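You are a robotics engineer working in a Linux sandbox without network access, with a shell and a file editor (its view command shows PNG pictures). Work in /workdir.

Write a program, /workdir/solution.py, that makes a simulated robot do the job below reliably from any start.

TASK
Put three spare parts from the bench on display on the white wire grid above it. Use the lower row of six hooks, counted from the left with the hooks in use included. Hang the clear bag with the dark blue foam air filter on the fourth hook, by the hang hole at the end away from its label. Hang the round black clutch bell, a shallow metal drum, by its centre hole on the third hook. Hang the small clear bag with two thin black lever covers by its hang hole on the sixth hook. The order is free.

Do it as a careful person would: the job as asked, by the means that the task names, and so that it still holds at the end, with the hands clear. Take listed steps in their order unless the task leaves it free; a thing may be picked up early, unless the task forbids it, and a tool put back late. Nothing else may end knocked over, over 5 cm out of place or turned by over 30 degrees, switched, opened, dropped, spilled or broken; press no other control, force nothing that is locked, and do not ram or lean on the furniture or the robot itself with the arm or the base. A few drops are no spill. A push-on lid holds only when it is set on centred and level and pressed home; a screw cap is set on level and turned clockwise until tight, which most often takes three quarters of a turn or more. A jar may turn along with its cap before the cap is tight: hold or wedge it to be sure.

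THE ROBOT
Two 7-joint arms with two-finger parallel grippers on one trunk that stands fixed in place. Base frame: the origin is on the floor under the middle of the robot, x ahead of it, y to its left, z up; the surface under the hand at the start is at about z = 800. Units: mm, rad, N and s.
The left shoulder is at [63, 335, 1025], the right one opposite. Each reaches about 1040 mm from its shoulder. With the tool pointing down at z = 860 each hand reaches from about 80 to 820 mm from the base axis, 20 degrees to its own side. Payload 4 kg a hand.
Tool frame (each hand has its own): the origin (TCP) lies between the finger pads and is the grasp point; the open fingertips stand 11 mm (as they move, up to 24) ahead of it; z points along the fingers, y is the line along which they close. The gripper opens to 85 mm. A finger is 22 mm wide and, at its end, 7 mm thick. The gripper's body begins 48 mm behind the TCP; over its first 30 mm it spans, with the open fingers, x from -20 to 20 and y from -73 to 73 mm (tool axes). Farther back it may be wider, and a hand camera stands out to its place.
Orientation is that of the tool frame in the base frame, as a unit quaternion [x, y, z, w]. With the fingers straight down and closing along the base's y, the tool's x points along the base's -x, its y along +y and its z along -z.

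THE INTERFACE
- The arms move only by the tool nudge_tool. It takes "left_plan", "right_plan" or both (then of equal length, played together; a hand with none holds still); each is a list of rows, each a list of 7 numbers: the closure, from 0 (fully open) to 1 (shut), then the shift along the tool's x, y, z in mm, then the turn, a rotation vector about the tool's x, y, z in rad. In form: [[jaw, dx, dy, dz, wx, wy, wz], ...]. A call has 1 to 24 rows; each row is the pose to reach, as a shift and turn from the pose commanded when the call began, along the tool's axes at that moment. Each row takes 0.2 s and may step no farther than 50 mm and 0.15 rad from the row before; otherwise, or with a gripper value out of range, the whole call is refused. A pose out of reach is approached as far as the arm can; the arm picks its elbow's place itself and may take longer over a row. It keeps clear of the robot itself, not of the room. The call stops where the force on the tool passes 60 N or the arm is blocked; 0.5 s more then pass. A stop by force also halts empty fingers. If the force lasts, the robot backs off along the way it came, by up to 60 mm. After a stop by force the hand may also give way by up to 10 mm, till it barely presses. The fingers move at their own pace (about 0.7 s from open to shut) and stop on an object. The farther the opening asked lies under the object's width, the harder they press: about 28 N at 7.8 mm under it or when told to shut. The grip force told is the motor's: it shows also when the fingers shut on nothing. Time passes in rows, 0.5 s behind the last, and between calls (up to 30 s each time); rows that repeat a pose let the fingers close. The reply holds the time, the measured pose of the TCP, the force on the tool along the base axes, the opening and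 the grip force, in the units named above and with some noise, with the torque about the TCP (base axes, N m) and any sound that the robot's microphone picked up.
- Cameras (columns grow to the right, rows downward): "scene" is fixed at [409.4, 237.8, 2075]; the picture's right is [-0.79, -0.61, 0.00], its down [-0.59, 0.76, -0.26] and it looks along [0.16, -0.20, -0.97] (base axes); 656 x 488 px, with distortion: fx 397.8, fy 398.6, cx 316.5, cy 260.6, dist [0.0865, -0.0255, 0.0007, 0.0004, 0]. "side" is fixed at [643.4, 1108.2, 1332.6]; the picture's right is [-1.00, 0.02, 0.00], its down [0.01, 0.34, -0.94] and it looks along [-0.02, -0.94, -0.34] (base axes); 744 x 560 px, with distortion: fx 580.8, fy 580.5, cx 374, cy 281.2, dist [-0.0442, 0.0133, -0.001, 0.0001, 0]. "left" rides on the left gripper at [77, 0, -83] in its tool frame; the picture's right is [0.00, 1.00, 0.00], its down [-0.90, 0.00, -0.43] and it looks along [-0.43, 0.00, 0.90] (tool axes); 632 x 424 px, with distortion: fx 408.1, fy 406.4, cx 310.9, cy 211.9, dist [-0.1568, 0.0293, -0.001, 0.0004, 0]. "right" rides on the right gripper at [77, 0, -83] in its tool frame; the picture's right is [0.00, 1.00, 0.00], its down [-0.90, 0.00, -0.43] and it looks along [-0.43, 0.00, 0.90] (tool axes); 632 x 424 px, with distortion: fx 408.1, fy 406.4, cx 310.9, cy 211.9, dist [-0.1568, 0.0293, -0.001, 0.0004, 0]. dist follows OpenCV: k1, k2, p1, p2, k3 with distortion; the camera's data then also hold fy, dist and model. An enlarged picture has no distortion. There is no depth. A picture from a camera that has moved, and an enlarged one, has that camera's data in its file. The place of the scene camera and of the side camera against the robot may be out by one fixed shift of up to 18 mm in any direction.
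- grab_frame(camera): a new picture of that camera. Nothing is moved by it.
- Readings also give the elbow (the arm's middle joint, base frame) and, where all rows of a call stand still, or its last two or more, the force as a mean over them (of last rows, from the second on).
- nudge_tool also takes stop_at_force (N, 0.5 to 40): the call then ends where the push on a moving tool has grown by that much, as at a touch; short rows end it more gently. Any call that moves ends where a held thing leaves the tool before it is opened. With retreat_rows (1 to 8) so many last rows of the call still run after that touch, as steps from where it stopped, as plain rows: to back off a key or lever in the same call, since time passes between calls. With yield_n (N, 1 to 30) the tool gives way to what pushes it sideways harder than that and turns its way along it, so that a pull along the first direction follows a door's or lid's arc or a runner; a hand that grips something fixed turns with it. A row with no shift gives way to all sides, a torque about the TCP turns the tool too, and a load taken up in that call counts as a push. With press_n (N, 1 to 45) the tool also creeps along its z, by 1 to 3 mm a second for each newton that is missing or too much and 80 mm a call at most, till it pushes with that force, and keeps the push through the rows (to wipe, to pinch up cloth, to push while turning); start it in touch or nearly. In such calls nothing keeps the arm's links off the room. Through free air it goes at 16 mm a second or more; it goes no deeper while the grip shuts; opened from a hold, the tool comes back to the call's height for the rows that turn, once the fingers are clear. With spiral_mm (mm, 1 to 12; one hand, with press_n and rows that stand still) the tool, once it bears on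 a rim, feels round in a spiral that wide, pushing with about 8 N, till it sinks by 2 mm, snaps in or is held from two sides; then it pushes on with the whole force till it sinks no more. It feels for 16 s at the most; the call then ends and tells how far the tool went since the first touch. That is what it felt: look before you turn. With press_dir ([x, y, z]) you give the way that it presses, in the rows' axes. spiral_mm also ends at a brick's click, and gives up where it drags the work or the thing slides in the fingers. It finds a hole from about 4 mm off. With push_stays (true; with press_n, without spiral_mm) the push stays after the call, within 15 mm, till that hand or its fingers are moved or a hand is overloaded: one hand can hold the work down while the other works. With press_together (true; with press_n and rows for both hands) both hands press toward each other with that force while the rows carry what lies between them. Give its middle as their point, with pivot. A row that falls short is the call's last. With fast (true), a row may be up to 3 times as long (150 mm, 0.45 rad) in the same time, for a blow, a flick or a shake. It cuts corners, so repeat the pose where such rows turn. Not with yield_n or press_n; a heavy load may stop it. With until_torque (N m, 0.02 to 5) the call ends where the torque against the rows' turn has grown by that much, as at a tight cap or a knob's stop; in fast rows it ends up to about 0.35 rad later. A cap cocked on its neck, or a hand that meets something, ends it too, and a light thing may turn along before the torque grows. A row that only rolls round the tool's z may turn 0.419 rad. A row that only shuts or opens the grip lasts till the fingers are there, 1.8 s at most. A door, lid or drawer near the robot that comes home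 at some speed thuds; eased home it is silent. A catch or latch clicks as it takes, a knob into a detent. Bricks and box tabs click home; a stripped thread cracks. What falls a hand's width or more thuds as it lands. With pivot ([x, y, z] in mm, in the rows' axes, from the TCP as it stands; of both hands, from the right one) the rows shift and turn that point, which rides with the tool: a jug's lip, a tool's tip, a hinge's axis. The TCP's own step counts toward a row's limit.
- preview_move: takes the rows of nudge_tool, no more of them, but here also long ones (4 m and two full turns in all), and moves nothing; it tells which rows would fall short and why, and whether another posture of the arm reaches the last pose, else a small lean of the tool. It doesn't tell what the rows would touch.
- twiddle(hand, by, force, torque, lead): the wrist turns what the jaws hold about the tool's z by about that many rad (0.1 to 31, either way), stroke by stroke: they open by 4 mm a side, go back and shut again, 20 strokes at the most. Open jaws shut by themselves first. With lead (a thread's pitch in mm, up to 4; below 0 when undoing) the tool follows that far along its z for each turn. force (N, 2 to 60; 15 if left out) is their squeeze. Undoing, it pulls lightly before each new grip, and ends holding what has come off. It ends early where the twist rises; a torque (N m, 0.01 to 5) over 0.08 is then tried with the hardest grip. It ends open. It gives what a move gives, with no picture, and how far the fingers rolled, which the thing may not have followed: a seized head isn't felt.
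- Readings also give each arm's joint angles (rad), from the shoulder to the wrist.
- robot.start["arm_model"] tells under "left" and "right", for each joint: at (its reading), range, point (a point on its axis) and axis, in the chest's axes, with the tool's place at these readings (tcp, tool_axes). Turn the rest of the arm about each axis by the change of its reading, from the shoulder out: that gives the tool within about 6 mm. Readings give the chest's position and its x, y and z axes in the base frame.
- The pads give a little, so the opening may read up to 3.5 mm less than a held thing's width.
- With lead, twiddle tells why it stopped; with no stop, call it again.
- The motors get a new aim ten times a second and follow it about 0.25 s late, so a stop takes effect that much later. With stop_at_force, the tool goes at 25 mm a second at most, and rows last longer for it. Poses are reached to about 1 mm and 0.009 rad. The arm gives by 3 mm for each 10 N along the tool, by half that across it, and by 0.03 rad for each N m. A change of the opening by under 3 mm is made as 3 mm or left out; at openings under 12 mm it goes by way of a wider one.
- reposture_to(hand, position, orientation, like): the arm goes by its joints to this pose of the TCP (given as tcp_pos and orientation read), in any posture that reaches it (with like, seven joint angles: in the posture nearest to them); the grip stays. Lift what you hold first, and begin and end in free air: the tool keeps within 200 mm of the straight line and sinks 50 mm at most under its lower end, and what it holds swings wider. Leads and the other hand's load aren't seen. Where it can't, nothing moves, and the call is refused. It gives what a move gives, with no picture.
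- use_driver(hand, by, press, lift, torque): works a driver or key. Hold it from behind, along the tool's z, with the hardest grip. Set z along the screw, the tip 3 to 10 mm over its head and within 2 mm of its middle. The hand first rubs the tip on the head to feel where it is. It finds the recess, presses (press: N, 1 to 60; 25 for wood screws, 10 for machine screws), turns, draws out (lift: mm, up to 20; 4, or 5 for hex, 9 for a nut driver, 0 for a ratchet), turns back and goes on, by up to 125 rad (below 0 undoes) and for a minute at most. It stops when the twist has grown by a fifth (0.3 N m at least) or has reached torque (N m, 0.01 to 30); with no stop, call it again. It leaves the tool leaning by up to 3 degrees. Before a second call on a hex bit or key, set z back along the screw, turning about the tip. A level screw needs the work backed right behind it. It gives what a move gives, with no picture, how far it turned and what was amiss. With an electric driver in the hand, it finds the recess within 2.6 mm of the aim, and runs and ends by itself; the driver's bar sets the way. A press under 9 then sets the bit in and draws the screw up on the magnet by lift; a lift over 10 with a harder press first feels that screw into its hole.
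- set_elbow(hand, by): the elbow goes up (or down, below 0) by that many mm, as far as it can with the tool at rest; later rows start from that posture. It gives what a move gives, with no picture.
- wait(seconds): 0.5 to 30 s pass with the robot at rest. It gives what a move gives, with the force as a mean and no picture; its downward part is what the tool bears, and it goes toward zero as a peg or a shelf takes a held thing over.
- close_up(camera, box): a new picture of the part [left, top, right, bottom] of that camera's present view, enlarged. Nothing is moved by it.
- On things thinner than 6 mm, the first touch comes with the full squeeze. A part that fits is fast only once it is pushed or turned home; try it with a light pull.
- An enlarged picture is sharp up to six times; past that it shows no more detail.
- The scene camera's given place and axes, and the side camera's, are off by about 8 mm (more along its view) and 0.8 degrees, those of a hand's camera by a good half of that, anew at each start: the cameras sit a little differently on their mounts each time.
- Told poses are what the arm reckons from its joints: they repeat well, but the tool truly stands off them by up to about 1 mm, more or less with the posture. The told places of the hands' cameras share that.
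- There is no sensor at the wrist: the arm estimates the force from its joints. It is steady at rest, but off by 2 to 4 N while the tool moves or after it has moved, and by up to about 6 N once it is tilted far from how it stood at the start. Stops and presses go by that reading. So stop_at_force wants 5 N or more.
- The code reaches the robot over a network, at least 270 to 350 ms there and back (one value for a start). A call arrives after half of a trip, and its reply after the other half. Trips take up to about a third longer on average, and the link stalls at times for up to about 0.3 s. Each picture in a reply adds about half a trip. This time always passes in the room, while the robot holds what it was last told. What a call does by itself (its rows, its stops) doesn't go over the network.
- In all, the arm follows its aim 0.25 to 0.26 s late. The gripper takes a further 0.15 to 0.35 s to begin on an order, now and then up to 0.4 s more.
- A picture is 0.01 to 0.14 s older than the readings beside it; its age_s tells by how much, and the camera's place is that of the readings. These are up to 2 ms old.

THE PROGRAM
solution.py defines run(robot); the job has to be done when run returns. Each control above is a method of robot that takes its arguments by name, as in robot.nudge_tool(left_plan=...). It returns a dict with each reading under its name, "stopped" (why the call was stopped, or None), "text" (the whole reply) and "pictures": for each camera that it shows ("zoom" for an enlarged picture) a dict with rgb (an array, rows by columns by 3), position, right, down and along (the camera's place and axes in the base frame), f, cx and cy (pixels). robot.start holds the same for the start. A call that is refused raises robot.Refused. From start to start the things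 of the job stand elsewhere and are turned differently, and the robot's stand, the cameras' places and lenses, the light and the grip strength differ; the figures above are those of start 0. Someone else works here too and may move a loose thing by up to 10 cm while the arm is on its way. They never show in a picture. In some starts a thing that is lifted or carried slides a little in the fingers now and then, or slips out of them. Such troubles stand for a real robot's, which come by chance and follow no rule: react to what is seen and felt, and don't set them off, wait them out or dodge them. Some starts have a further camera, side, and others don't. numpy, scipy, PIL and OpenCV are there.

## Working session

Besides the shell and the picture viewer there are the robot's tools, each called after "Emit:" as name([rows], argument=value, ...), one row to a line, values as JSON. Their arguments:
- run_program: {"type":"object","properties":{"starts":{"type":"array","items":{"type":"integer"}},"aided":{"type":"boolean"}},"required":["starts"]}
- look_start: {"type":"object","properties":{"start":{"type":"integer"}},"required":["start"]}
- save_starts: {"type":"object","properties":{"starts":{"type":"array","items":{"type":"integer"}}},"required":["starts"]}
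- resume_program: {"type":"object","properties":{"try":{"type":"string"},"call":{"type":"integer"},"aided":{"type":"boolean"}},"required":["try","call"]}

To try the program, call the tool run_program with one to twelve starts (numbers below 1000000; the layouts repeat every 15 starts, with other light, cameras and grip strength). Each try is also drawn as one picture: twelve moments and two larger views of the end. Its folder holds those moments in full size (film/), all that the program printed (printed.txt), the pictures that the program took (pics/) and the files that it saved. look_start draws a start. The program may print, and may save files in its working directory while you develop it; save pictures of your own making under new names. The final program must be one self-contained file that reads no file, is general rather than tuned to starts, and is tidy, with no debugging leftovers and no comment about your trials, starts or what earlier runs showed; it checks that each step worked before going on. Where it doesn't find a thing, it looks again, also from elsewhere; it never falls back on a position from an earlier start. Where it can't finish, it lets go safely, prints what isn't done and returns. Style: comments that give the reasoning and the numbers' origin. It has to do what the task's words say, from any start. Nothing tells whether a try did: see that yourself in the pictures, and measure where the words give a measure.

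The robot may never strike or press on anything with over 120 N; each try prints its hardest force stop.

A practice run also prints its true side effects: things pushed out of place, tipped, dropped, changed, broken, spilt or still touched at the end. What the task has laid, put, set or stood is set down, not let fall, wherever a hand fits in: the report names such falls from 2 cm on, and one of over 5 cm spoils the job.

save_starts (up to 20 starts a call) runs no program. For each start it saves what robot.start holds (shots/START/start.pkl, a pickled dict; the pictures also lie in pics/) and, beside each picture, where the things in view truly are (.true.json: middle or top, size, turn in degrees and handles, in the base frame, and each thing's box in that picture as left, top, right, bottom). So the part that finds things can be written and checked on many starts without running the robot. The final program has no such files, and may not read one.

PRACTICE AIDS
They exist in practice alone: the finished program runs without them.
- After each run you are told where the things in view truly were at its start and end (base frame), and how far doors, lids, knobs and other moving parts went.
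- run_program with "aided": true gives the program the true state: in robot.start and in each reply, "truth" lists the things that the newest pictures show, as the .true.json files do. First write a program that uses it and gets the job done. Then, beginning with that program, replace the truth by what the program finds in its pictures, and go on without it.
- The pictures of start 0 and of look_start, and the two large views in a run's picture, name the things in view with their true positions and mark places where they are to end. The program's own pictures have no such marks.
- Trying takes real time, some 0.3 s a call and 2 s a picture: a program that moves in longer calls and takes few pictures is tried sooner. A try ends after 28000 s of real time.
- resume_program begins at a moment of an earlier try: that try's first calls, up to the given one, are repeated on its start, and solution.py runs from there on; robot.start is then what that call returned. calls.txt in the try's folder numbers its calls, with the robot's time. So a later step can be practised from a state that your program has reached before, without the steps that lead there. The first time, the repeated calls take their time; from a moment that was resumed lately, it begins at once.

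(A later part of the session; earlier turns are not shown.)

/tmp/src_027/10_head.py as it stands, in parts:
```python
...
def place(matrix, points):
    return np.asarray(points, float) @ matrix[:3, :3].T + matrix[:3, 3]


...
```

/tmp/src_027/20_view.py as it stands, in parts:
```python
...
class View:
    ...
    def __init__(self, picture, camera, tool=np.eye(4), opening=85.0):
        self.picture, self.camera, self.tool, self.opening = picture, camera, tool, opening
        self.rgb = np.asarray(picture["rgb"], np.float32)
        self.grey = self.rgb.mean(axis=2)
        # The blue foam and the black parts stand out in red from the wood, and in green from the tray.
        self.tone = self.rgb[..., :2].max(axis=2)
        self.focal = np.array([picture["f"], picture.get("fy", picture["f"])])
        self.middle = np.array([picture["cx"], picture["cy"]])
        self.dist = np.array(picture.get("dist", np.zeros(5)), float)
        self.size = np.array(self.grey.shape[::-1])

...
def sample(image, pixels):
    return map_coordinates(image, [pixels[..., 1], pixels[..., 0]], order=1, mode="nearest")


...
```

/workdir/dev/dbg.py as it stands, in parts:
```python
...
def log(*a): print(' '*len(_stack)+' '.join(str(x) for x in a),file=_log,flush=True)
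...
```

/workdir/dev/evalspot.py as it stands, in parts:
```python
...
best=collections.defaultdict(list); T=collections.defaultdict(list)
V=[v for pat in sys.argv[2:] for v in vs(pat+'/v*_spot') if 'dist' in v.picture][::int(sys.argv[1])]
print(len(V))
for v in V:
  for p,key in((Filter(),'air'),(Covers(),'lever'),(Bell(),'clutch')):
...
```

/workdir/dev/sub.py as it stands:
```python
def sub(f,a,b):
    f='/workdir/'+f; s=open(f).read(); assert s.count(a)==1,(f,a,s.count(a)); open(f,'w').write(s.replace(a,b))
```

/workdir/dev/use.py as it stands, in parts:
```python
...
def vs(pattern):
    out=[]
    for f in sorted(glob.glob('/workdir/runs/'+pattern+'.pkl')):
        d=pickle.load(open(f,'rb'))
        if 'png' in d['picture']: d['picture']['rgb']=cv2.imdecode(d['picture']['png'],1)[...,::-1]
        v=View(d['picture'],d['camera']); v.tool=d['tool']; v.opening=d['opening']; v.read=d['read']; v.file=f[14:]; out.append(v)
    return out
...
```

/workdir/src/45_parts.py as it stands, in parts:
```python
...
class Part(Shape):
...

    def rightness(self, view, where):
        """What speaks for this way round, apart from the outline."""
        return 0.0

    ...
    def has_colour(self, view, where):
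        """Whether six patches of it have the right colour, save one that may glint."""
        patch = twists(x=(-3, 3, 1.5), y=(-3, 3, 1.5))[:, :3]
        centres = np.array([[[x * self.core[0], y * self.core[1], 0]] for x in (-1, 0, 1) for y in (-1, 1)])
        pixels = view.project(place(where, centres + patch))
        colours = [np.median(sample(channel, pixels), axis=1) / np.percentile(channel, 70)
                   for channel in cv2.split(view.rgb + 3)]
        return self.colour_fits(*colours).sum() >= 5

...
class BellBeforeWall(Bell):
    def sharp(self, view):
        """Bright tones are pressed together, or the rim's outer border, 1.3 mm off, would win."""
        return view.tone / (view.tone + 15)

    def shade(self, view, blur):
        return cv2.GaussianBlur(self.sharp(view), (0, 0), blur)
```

```bash
cd /workdir; cat > /tmp/e.py <<'E'
exec(open('dev/sub.py').read())
sub('src/20_view.py','''        # The blue foam and the black parts stand out in red from the wood, and in green from the tray.
        self.tone = self.rgb[..., :2].max(axis=2)
''','''        self.brightest = self.rgb.max(axis=2)
''')
sub('src/30_shapes.py','''    def shade(self, view, blur):
        """The image for searching. The logarithm evens out shadows and exposure."""
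        return cv2.GaussianBlur(np.log(view.tone + 25), (0, 0), blur)

    def sharp(self, view):
        """The image for fitting. Plain brightness leaves a blurred edge in its place."""
        return view.tone
''','''    def sharp(self, view):
        """The image for fitting. Plain brightness leaves a blurred edge in its place."""
        return view.brightest

    def shade(self, view, blur):
        """The image for searching. The logarithm evens out shadows and exposure."""
        return cv2.GaussianBlur(np.log(np.maximum(self.sharp(view), 0) + 25), (0, 0), blur)
''')
sub('src/45_parts.py','view.tone / (view.tone + 15)','view.brightest / (view.brightest + 15)')
sub('src/45_parts.py','''    def rightness(self, view, where):
        """The label,''','''    def sharp(self, view):
        """The foam has about 50 more red and blue than green, even under the film's white glare."""
        red, green, blue = cv2.split(view.rgb)
        return red / 3 + 1.3 * (50 - (red + blue - 2 * green))

    def rightness(self, view, where):
        """The label,''')
sub('src/45_parts.py','''        colours = [np.median(sample(channel, pixels), axis=1) / np.percentile(channel, 70)
                   for channel in cv2.split(view.rgb + 3)]
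''','''        red, _, blue = channels = cv2.split(view.rgb + 3)
        # The wood has about 1.8 times as much red as blue.
        wood = np.abs(np.log(red / blue / 1.8)) < 0.45
        wood |= ~wood.any()
        colours = [np.median(sample(channel, pixels), axis=1) / np.percentile(channel[wood], 70)
                   for channel in channels]
''')
sub('src/20_view.py','np.zeros(5)), float)','np.zeros(5)), float)')
E
python3 /tmp/e.py; python3 dev/evalshare.py '014_*' 2>&1 | grep -v "'spot', " | cut -c1-110 & python3 dev/evalspot.py 9 '028_*' '029_*' | grep -v REVERSED.*lever | cut -c1-220; wait
```

```text
Still running in the background as job /tmp/bash_jobs.1000/3e41ddb16b44 (pid 7992).
```

```bash
cat /tmp/bash_jobs.1000/3e41ddb16b44/stdout /tmp/bash_jobs.1000/3e41ddb16b44/stderr; cat /tmp/bash_jobs.1000/3e41ddb16b44/rc; ps aux | grep eval | head
```

```text
('air', 'see_in_hand', 'false') 29 median 0.52 0.70(12/v026 e31) 0.69(17/v023 e47) 0.68(11/v024 e32)
('air', 'see_in_hand', 'true') 31 median 0.98 0.83(22/v025 e1) 0.84(22/v024 e2) 0.87(22/v023 e1)
('air', 'spotZ', 'false') 26 median 0.34 0.54(27/v030 e17) 0.46(15/v020 e31) 0.46(23/v020 e28)
('air', 'spotZ', 'true') 26 median 0.98 0.91(3/v018_ e1) 0.93(17/v020 e1) 0.95(27/v024 e1)
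('air', 'still_there', 'false') 20 median 0.36 0.71(21/v021 e32) 0.67(17/v022 e46) 0.65(17/v021 e86)
('air', 'still_there', 'true') 20 median 0.94 0.86(26/v027 e0) 0.89(27/v027 e0) 0.90(17/v022 e1)
('clutch', 'see_in_hand', 'false') 23 median 0.00 0.61(11/v041 e10) 0.54(27/v052 e7) 0.33(3/v066_ e29)
('clutch', 'see_in_hand', 'true') 32 median 1.00 0.90(23/v043 e0) 0.96(17/v040 e1) 0.96(11/v042 e1)
('clutch', 'spotZ', 'false') 29 median 0.09 0.18(3/v050_ e7) 0.16(3/v037_ e66) 0.13(22/v035 e65)
('clutch', 'spotZ', 'true') 30 median 1.00 1.00(11/v035 e2) 1.00(11/v037 e1) 1.00(12/v035 e3)
('clutch', 'still_there', 'false') 29 median 0.09 0.55(3/v058_ e7) 0.32(11/v039 e44) 0.28(3/v038_ e59)
('clutch', 'still_there', 'true') 29 median 1.00 0.08(15/v038 e1) 0.95(21/v038 e1) 0.96(27/v049 e0)
('hook', '', 'false') 30 median 0.08 0.30(11/v013 e12) 0.25(26/v034 e9) 0.23(26/v013 e5)
('hook', '', 'true') 30 median 0.91 0.73(22/v029 e0) 0.74(27/v057 e0) 0.76(26/v013 e0)
('lever', 'see_in_hand', 'false') 27 median 0.42 0.65(11/v061 e33) 0.59(22/v060 e32) 0.58(11/v058 e27)
('lever', 'see_in_hand', 'true') 31 median 0.97 0.94(22/v059 e1) 0.95(23/v067 e1) 0.95(27/v069 e1)
('lever', 'spotZ', 'false') 22 median 0.24 0.69(3/v077_ e24) 0.59(22/v053 e20) 0.52(23/v062 e40)
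('lever', 'spotZ', 'true') 22 median 0.92 0.70(3/v077_ e2) 0.86(22/v053 e2) 0.86(15/v060 e1)
('lever', 'still_there', 'false') 22 median 0.23 0.51(3/v080_ e23) 0.37(22/v056 e35) 0.33(22/v057 e39)
('lever', 'still_there', 'true') 22 median 0.95 0.85(3/v080_ e1) 0.85(17/v055 e1) 0.89(17/v056 e1)
0
agent     8030  0.0  0.0   4320  2676 ?        S    06:57   0:00 grep eval
```

```bash
cd /workdir; python3 - <<'E'
s=open('dev/evalspot.py').read()
s=s.replace("""V=[v for pat in sys.argv[2:] for v in vs(pat+'/v*_spot') if 'dist' in v.picture][::int(sys.argv[1])]
print(len(V))
""","""F=[f[14:-4] for pat in sys.argv[2:] for f in sorted(glob.glob('/workdir/runs/'+pat+'/v*_spot.pkl'))][::int(sys.argv[1])]
V=(v for f in F for v in vs(f) if 'dist' in v.picture); print(len(F))
""")
open('dev/evalspot.py','w').write(s)
E
time timeout 500 python3 dev/evalspot.py 7 '028_*' '029_*' 2>&1 | grep -v REVERSED.*lever | cut -c1-220
```

```text
176
REVERSED 029_start200/v052_Filter_spot.pkl air lying 1.0 {'name': 'air filter pack', 'centre': [955.0, 231.0, 826.0], 'size': [118.0, 220.0, 17.0], 'yaw': 0.0, 'tilt': 169, 'foot_top_z': [796.0, 856.0]}
REVERSED 029_start200/v052_Filter_spot.pkl air fallen 1.0 {'name': 'air filter pack', 'centre': [955.0, 231.0, 826.0], 'size': [118.0, 220.0, 17.0], 'yaw': 0.0, 'tilt': 169, 'foot_top_z': [796.0, 856.0]}
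REVERSED 029_start200/v052_Filter_spot.pkl air fallen 0.9 {'name': 'air filter pack', 'centre': [955.0, 231.0, 826.0], 'size': [118.0, 220.0, 17.0], 'yaw': 0.0, 'tilt': 169, 'foot_top_z': [796.0, 856.0]}
REVERSED 029_start200/v052_Filter_spot.pkl air lying 1.0 {'name': 'air filter pack', 'centre': [955.0, 231.0, 826.0], 'size': [118.0, 220.0, 17.0], 'yaw': 0.0, 'tilt': 169, 'foot_top_z': [796.0, 856.0]}
REVERSED 029_start200/v052_Filter_spot.pkl air fallen 1.0 {'name': 'air filter pack', 'centre': [955.0, 231.0, 826.0], 'size': [118.0, 220.0, 17.0], 'yaw': 0.0, 'tilt': 169, 'foot_top_z': [796.0, 856.0]}
REVERSED 029_start200/v066_Filter_spot.pkl air lying 1.0 {'name': 'air filter pack', 'centre': [955.0, 231.0, 826.0], 'size': [118.0, 220.0, 17.0], 'yaw': 0.0, 'tilt': 169, 'foot_top_z': [796.0, 856.0]}
REVERSED 029_start200/v066_Filter_spot.pkl air fallen 1.0 {'name': 'air filter pack', 'centre': [955.0, 231.0, 826.0], 'size': [118.0, 220.0, 17.0], 'yaw': 0.0, 'tilt': 169, 'foot_top_z': [796.0, 856.0]}
REVERSED 029_start200/v066_Filter_spot.pkl air lying 1.0 {'name': 'air filter pack', 'centre': [955.0, 231.0, 826.0], 'size': [118.0, 220.0, 17.0], 'yaw': 0.0, 'tilt': 169, 'foot_top_z': [796.0, 856.0]}
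REVERSED 029_start200/v066_Filter_spot.pkl air fallen 1.0 {'name': 'air filter pack', 'centre': [955.0, 231.0, 826.0], 'size': [118.0, 220.0, 17.0], 'yaw': 0.0, 'tilt': 169, 'foot_top_z': [796.0, 856.0]}
REVERSED 029_start200/v098_Bell_spot.pkl air fallen 0.8812284730195178 {'name': 'air filter pack', 'centre': [952.0, 235.0, 826.0], 'size': [118.0, 220.0, 17.0], 'yaw': 1.0, 'tilt': 169, 'foot_top_z': [796.0, 855.0]}
REVERSED 029_start200/v098_Bell_spot.pkl air fallen 0.8814479638009051 {'name': 'air filter pack', 'centre': [952.0, 235.0, 826.0], 'size': [118.0, 220.0, 17.0], 'yaw': 1.0, 'tilt': 169, 'foot_top_z': [796.0, 855.0]}
REVERSED 029_start200/v098_Bell_spot.pkl air lying 0.7196078431372549 {'name': 'air filter pack', 'centre': [952.0, 235.0, 826.0], 'size': [118.0, 220.0, 17.0], 'yaw': 1.0, 'tilt': 169, 'foot_top_z': [796.0, 855.0]}
REVERSED 029_start200/v098_Bell_spot.pkl air fallen 0.8774971297359357 {'name': 'air filter pack', 'centre': [952.0, 235.0, 826.0], 'size': [118.0, 220.0, 17.0], 'yaw': 1.0, 'tilt': 169, 'foot_top_z': [796.0, 855.0]}
MISSED 029_start200/v098_Bell_spot.pkl clutch [840.0, 289.0, 848.0] 90
REVERSED 029_start200/v173_Filter_spot.pkl air lying 0.9963235294117647 {'name': 'air filter pack', 'centre': [952.0, 235.0, 826.0], 'size': [118.0, 220.0, 17.0], 'yaw': 1.0, 'tilt': 169, 'foot_top_z': [796.0, 855.0]}
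REVERSED 029_start200/v173_Filter_spot.pkl air fallen 0.9963235294117647 {'name': 'air filter pack', 'centre': [952.0, 235.0, 826.0], 'size': [118.0, 220.0, 17.0], 'yaw': 1.0, 'tilt': 169, 'foot_top_z': [796.0, 855.0]}
REVERSED 029_start200/v173_Filter_spot.pkl air fallen 0.9 {'name': 'air filter pack', 'centre': [952.0, 235.0, 826.0], 'size': [118.0, 220.0, 17.0], 'yaw': 1.0, 'tilt': 169, 'foot_top_z': [796.0, 855.0]}
REVERSED 029_start200/v173_Filter_spot.pkl air lying 0.9962686567164178 {'name': 'air filter pack', 'centre': [952.0, 235.0, 826.0], 'size': [118.0, 220.0, 17.0], 'yaw': 1.0, 'tilt': 169, 'foot_top_z': [796.0, 855.0]}
REVERSED 029_start200/v173_Filter_spot.pkl air fallen 0.9962686567164178 {'name': 'air filter pack', 'centre': [952.0, 235.0, 826.0], 'size': [118.0, 220.0, 17.0], 'yaw': 1.0, 'tilt': 169, 'foot_top_z': [796.0, 855.0]}
REVERSED 029_start200/v187_Filter_spot.pkl air lying 1.0 {'name': 'air filter pack', 'centre': [952.0, 235.0, 826.0], 'size': [118.0, 220.0, 17.0], 'yaw': 1.0, 'tilt': 169, 'foot_top_z': [796.0, 855.0]}
REVERSED 029_start200/v187_Filter_spot.pkl air fallen 1.0 {'name': 'air filter pack', 'centre': [952.0, 235.0, 826.0], 'size': [118.0, 220.0, 17.0], 'yaw': 1.0, 'tilt': 169, 'foot_top_z': [796.0, 855.0]}
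REVERSED 029_start200/v187_Filter_spot.pkl air fallen 0.9 {'name': 'air filter pack', 'centre': [952.0, 235.0, 826.0], 'size': [118.0, 220.0, 17.0], 'yaw': 1.0, 'tilt': 169, 'foot_top_z': [796.0, 855.0]}
REVERSED 029_start200/v187_Filter_spot.pkl air lying 1.0 {'name': 'air filter pack', 'centre': [952.0, 235.0, 826.0], 'size': [118.0, 220.0, 17.0], 'yaw': 1.0, 'tilt': 169, 'foot_top_z': [796.0, 855.0]}
REVERSED 029_start200/v187_Filter_spot.pkl air fallen 1.0 {'name': 'air filter pack', 'centre': [952.0, 235.0, 826.0], 'size': [118.0, 220.0, 17.0], 'yaw': 1.0, 'tilt': 169, 'foot_top_z': [796.0, 855.0]}
MISSED 029_start201/v076_Bell_spot.pkl clutch [1043.0, 139.0, 834.0] 34
MISSED 029_start201/v090_Bell_spot.pkl clutch [1043.0, 139.0, 834.0] 34
REVERSED 029_start202/v104_Bell_spot.pkl air fallen 0.8849690539345713 {'name': 'air filter pack', 'centre': [835.0, 300.0, 830.0], 'size': [118.0, 220.0, 17.0], 'yaw': -89.0, 'tilt': 14, 'foot_top_z': [796.0, 864.0]}
REVERSED 029_start208/v055_Filter_spot.pkl air lying 1.0 {'name': 'air filter pack', 'centre': [862.0, 313.0, 828.0], 'size': [118.0, 220.0, 17.0], 'yaw': 86.0, 'tilt': 168, 'foot_top_z': [796.0, 859.0]}
REVERSED 029_start208/v055_Filter_spot.pkl air fallen 1.0 {'name': 'air filter pack', 'centre': [862.0, 313.0, 828.0], 'size': [118.0, 220.0, 17.0], 'yaw': 86.0, 'tilt': 168, 'foot_top_z': [796.0, 859.0]}
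REVERSED 029_start208/v055_Filter_spot.pkl air fallen 0.9 {'name': 'air filter pack', 'centre': [862.0, 313.0, 828.0], 'size': [118.0, 220.0, 17.0], 'yaw': 86.0, 'tilt': 168, 'foot_top_z': [796.0, 859.0]}
REVERSED 029_start208/v055_Filter_spot.pkl air fallen 0.5055639209716385 {'name': 'air filter pack', 'centre': [862.0, 313.0, 828.0], 'size': [118.0, 220.0, 17.0], 'yaw': 86.0, 'tilt': 168, 'foot_top_z': [796.0, 859.0]}
REVERSED 029_start208/v062_Filter_spot.pkl air lying 0.9875 {'name': 'air filter pack', 'centre': [862.0, 313.0, 828.0], 'size': [118.0, 220.0, 17.0], 'yaw': 86.0, 'tilt': 168, 'foot_top_z': [796.0, 859.0]}
REVERSED 029_start208/v062_Filter_spot.pkl air fallen 0.9875 {'name': 'air filter pack', 'centre': [862.0, 313.0, 828.0], 'size': [118.0, 220.0, 17.0], 'yaw': 86.0, 'tilt': 168, 'foot_top_z': [796.0, 859.0]}
REVERSED 029_start208/v076_Filter_spot.pkl air lying 1.0 {'name': 'air filter pack', 'centre': [862.0, 313.0, 828.0], 'size': [118.0, 220.0, 17.0], 'yaw': 86.0, 'tilt': 168, 'foot_top_z': [796.0, 859.0]}
REVERSED 029_start208/v076_Filter_spot.pkl air fallen 1.0 {'name': 'air filter pack', 'centre': [862.0, 313.0, 828.0], 'size': [118.0, 220.0, 17.0], 'yaw': 86.0, 'tilt': 168, 'foot_top_z': [796.0, 859.0]}
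REVERSED 029_start208/v076_Filter_spot.pkl air fallen 0.4814959294436906 {'name': 'air filter pack', 'centre': [862.0, 313.0, 828.0], 'size': [118.0, 220.0, 17.0], 'yaw': 86.0, 'tilt': 168, 'foot_top_z': [796.0, 859.0]}
REVERSED 029_start208/v076_Filter_spot.pkl air fallen 0.6513992537313433 {'name': 'air filter pack', 'centre': [862.0, 313.0, 828.0], 'size': [118.0, 220.0, 17.0], 'yaw': 86.0, 'tilt': 168, 'foot_top_z': [796.0, 859.0]}
REVERSED 029_start208/v101_Bell_spot.pkl air lying 0.9871794871794872 {'name': 'air filter pack', 'centre': [862.0, 313.0, 828.0], 'size': [118.0, 220.0, 17.0], 'yaw': 86.0, 'tilt': 168, 'foot_top_z': [796.0, 859.0]}
REVERSED 029_start208/v101_Bell_spot.pkl air fallen 0.9871794871794872 {'name': 'air filter pack', 'centre': [862.0, 313.0, 828.0], 'size': [118.0, 220.0, 17.0], 'yaw': 86.0, 'tilt': 168, 'foot_top_z': [796.0, 859.0]}
REVERSED 029_start208/v136_Bell_spot.pkl air lying 0.9935897435897436 {'name': 'air filter pack', 'centre': [862.0, 313.0, 828.0], 'size': [118.0, 220.0, 17.0], 'yaw': 86.0, 'tilt': 168, 'foot_top_z': [796.0, 859.0]}
REVERSED 029_start208/v136_Bell_spot.pkl air fallen 0.9935897435897436 {'name': 'air filter pack', 'centre': [862.0, 313.0, 828.0], 'size': [118.0, 220.0, 17.0], 'yaw': 86.0, 'tilt': 168, 'foot_top_z': [796.0, 859.0]}
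REVERSED 029_start208/v136_Bell_spot.pkl air lying 0.7145935426059198 {'name': 'air filter pack', 'centre': [862.0, 313.0, 828.0], 'size': [118.0, 220.0, 17.0], 'yaw': 86.0, 'tilt': 168, 'foot_top_z': [796.0, 859.0]}
REVERSED 029_start208/v136_Bell_spot.pkl air fallen 0.7145935426059198 {'name': 'air filter pack', 'centre': [862.0, 313.0, 828.0], 'size': [118.0, 220.0, 17.0], 'yaw': 86.0, 'tilt': 168, 'foot_top_z': [796.0, 859.0]}
REVERSED 029_start208/v231_Filter_spot.pkl air lying 0.9875 {'name': 'air filter pack', 'centre': [862.0, 313.0, 828.0], 'size': [118.0, 220.0, 17.0], 'yaw': 86.0, 'tilt': 168, 'foot_top_z': [796.0, 859.0]}
REVERSED 029_start208/v231_Filter_spot.pkl air fallen 0.9875 {'name': 'air filter pack', 'centre': [862.0, 313.0, 828.0], 'size': [118.0, 220.0, 17.0], 'yaw': 86.0, 'tilt': 168, 'foot_top_z': [796.0, 859.0]}
REVERSED 029_start208/v245_Filter_spot.pkl air lying 1.0 {'name': 'air filter pack', 'centre': [862.0, 313.0, 828.0], 'size': [118.0, 220.0, 17.0], 'yaw': 86.0, 'tilt': 168, 'foot_top_z': [796.0, 859.0]}
REVERSED 029_start208/v245_Filter_spot.pkl air fallen 1.0 {'name': 'air filter pack', 'centre': [862.0, 313.0, 828.0], 'size': [118.0, 220.0, 17.0], 'yaw': 86.0, 'tilt': 168, 'foot_top_z': [796.0, 859.0]}
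REVERSED 029_start208/v245_Filter_spot.pkl air fallen 0.9 {'name': 'air filter pack', 'centre': [862.0, 313.0, 828.0], 'size': [118.0, 220.0, 17.0], 'yaw': 86.0, 'tilt': 168, 'foot_top_z': [796.0, 859.0]}
REVERSED 029_start208/v245_Filter_spot.pkl air fallen 0.4698863636363636 {'name': 'air filter pack', 'centre': [862.0, 313.0, 828.0], 'size': [118.0, 220.0, 17.0], 'yaw': 86.0, 'tilt': 168, 'foot_top_z': [796.0, 859.0]}
REVERSED 029_start208/v252_Filter_spot.pkl air lying 0.99375 {'name': 'air filter pack', 'centre': [862.0, 313.0, 828.0], 'size': [118.0, 220.0, 17.0], 'yaw': 86.0, 'tilt': 168, 'foot_top_z': [796.0, 859.0]}
REVERSED 029_start208/v252_Filter_spot.pkl air fallen 0.99375 {'name': 'air filter pack', 'centre': [862.0, 313.0, 828.0], 'size': [118.0, 220.0, 17.0], 'yaw': 86.0, 'tilt': 168, 'foot_top_z': [796.0, 859.0]}
REVERSED 029_start208/v266_Filter_spot.pkl air lying 1.0 {'name': 'air filter pack', 'centre': [862.0, 313.0, 828.0], 'size': [118.0, 220.0, 17.0], 'yaw': 86.0, 'tilt': 168, 'foot_top_z': [796.0, 859.0]}
REVERSED 029_start208/v266_Filter_spot.pkl air fallen 1.0 {'name': 'air filter pack', 'centre': [862.0, 313.0, 828.0], 'size': [118.0, 220.0, 17.0], 'yaw': 86.0, 'tilt': 168, 'foot_top_z': [796.0, 859.0]}
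REVERSED 029_start208/v266_Filter_spot.pkl air lying 0.46556705110809593 {'name': 'air filter pack', 'centre': [862.0, 313.0, 828.0], 'size': [118.0, 220.0, 17.0], 'yaw': 86.0, 'tilt': 168, 'foot_top_z': [796.0, 859.0]}
REVERSED 029_start208/v266_Filter_spot.pkl air fallen 0.9 {'name': 'air filter pack', 'centre': [862.0, 313.0, 828.0], 'size': [118.0, 220.0, 17.0], 'yaw': 86.0, 'tilt': 168, 'foot_top_z': [796.0, 859.0]}
REVERSED 029_start208/v266_Filter_spot.pkl air fallen 0.9 {'name': 'air filter pack', 'centre': [862.0, 313.0, 828.0], 'size': [118.0, 220.0, 17.0], 'yaw': 86.0, 'tilt': 168, 'foot_top_z': [796.0, 859.0]}
REVERSED 029_start208/v279_Bell_spot.pkl air lying 0.9871794871794872 {'name': 'air filter pack', 'centre': [862.0, 313.0, 828.0], 'size': [118.0, 220.0, 17.0], 'yaw': 86.0, 'tilt': 168, 'foot_top_z': [796.0, 859.0]}
REVERSED 029_start208/v279_Bell_spot.pkl air fallen 0.9871794871794872 {'name': 'air filter pack', 'centre': [862.0, 313.0, 828.0], 'size': [118.0, 220.0, 17.0], 'yaw': 86.0, 'tilt': 168, 'foot_top_z': [796.0, 859.0]}
REVERSED 029_start208/v279_Bell_spot.pkl air lying 0.9871794871794872 {'name': 'air filter pack', 'centre': [862.0, 313.0, 828.0], 'size': [118.0, 220.0, 17.0], 'yaw': 86.0, 'tilt': 168, 'foot_top_z': [796.0, 859.0]}
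REVERSED 029_start208/v279_Bell_spot.pkl air fallen 0.9871794871794872 {'name': 'air filter pack', 'centre': [862.0, 313.0, 828.0], 'size': [118.0, 220.0, 17.0], 'yaw': 86.0, 'tilt': 168, 'foot_top_z': [796.0, 859.0]}
REVERSED 029_start208/v314_Bell_spot.pkl air lying 0.9875 {'name': 'air filter pack', 'centre': [862.0, 313.0, 828.0], 'size': [118.0, 220.0, 17.0], 'yaw': 86.0, 'tilt': 168, 'foot_top_z': [796.0, 859.0]}
REVERSED 029_start208/v314_Bell_spot.pkl air fallen 0.9875 {'name': 'air filter pack', 'centre': [862.0, 313.0, 828.0], 'size': [118.0, 220.0, 17.0], 'yaw': 86.0, 'tilt': 168, 'foot_top_z': [796.0, 859.0]}
REVERSED 029_start208/v314_Bell_spot.pkl air fallen 0.626595596432553 {'name': 'air filter pack', 'centre': [862.0, 313.0, 828.0], 'size': [118.0, 220.0, 17.0], 'yaw': 86.0, 'tilt': 168, 'foot_top_z': [796.0, 859.0]}
REVERSED 029_start208/v349_Bell_spot.pkl air lying 0.9935897435897436 {'name': 'air filter pack', 'centre': [862.0, 313.0, 828.0], 'size': [118.0, 220.0, 17.0], 'yaw': 86.0, 'tilt': 168, 'foot_top_z': [796.0, 859.0]}
REVERSED 029_start208/v349_Bell_spot.pkl air fallen 0.9935897435897436 {'name': 'air filter pack', 'centre': [862.0, 313.0, 828.0], 'size': [118.0, 220.0, 17.0], 'yaw': 86.0, 'tilt': 168, 'foot_top_z': [796.0, 859.0]}
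('air', 'fallen', 'near') 32 [(0.67, 'start208/v349', [876.0, 313.0, 819.0]), (0.66, 'start208/v101', [875.0, 312.0, 819.0]), (0.65, 'start206/v274', [787.0, 323.0, 817.0]), (0.64, 'start208/v252', [875.0, 311.0, 822.0])
('air', 'fallen', 'true') 86 [(0.31, 'start201/v019', [624.0, 255.0, 813.0]), (0.31, 'start201/v019', [628.0, 254.0, 823.0]), (0.44, 'start206/v017', [523.0, 317.0, 805.0]), (0.45, 'start203/v048', [598.0, 287.0, 837.0])
('air', 'lying', 'near') 58 [(0.73, 'start200/v098', [962.0, 233.0, 807.0]), (0.73, 'start200/v098', [961.0, 215.0, 814.0]), (0.65, 'start206/v274', [787.0, 323.0, 817.0]), (0.65, 'start206/v241', [798.0, 313.0, 815.0])]
('air', 'lying', 'true') 60 [(0.4, 'start206/v241', [783.0, 305.0, 816.0]), (0.47, 'start208/v266', [856.0, 313.0, 829.0]), (0.55, 'start207/v017', [541.0, 359.0, 811.0]), (0.61, 'start202/v033', [800.0, 287.0, 816.0])]
('clutch', 'fallen', 'false') 71 [(0.47, 'start202/v054', [836.0, 491.0, 802.0]), (0.46, 'start208/v136', [881.0, 486.0, 807.0]), (0.46, 'start208/v024', [249.0, 380.0, 810.0]), (0.46, 'start206/v314', [671.0, 141.0, 818
('clutch', 'fallen', 'near') 7 [(0.88, 'start201/v192', [1058.0, 146.0, 820.0]), (0.88, 'start201/v164', [1058.0, 146.0, 820.0]), (0.86, 'start207/v017', [392.0, 158.0, 826.0]), (0.86, 'start201/v090', [1058.0, 135.0, 81
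('clutch', 'fallen', 'true') 32 [(0.57, 'start200/v173', [833.0, 284.0, 852.0]), (0.57, 'start200/v173', [833.0, 284.0, 853.0]), (0.57, 'start200/v187', [844.0, 295.0, 843.0]), (0.58, 'start200/v187', [833.0, 283.0, 854.
('clutch', 'lying', 'false') 73 [(0.47, 'start202/v054', [836.0, 491.0, 802.0]), (0.46, 'start208/v136', [881.0, 486.0, 807.0]), (0.46, 'start208/v024', [249.0, 380.0, 810.0]), (0.46, 'start206/v049', [829.0, 489.0, 806.
('clutch', 'lying', 'near') 14 [(0.78, 'start204/v041', [385.0, 46.0, 829.0]), (0.53, 'start201/v192', [1056.0, 147.0, 817.0]), (0.52, 'start203/v026', [330.0, 379.0, 809.0]), (0.52, 'start201/v164', [1055.0, 147.0, 818.
('clutch', 'lying', 'true') 27 [(0.48, 'start206/v096', [886.0, 234.0, 815.0]), (0.76, 'start207/v017', [377.0, 151.0, 811.0]), (0.82, 'start208/v118', [719.0, 286.0, 812.0]), (0.82, 'start208/v331', [718.0, 286.0, 811.0
('lever', 'fallen', 'false') 72 [(0.64, 'start207/v017', [651.0, 221.0, 794.0]), (0.61, 'start206/v017', [645.0, 170.0, 799.0]), (0.61, 'start201/v041', [239.0, 174.0, 818.0]), (0.6, 'start203/v203', [639.0, 231.0, 823.0
('lever', 'fallen', 'near') 8 [(0.76, 'start202/v153', [331.0, -88.0, 811.0]), (0.75, 'start206/v354', [950.0, -133.0, 827.0]), (0.75, 'start203/v147', [433.0, 57.0, 821.0]), (0.73, 'start206/v368', [950.0, -133.0, 828.0
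('lever', 'fallen', 'true') 43 [(0.59, 'start200/v131', [400.0, -111.0, 809.0]), (0.64, 'start206/v076', [357.0, 125.0, 816.0]), (0.64, 'start206/v191', [958.0, -130.0, 813.0]), (0.67, 'start207/v063', [593.0, -270.0, 80
('lever', 'lying', 'false') 71 [(0.64, 'start207/v017', [651.0, 221.0, 794.0]), (0.61, 'start206/v017', [645.0, 170.0, 799.0]), (0.59, 'start200/v098', [862.0, 472.0, 822.0]), (0.56, 'start201/v090', [1071.0, 129.0, 806.
('lever', 'lying', 'near') 22 [(0.66, 'start206/v076', [348.0, 107.0, 809.0]), (0.63, 'start202/v153', [322.0, -93.0, 803.0]), (0.63, 'start201/v110', [433.0, -135.0, 811.0]), (0.62, 'start203/v171', [660.0, -118.0, 811.
('lever', 'lying', 'true') 29 [(0.58, 'start203/v147', [432.0, 51.0, 810.0]), (0.58, 'start206/v191', [957.0, -133.0, 808.0]), (0.6, 'start206/v354', [958.0, -132.0, 810.0]), (0.6, 'start206/v368', [958.0, -132.0, 810.0]
{'air': (np.float64(0.2195688160982999), np.float64(0.43987607955932617)), 'lever': (np.float64(0.2425983048448659), np.float64(0.5314221382141113)), 'clutch': (np.float64(0.039522351640643494), np.float64(0.082387685775
real	8m17.399s
user	8m4.701s
sys	0m1.209s
```

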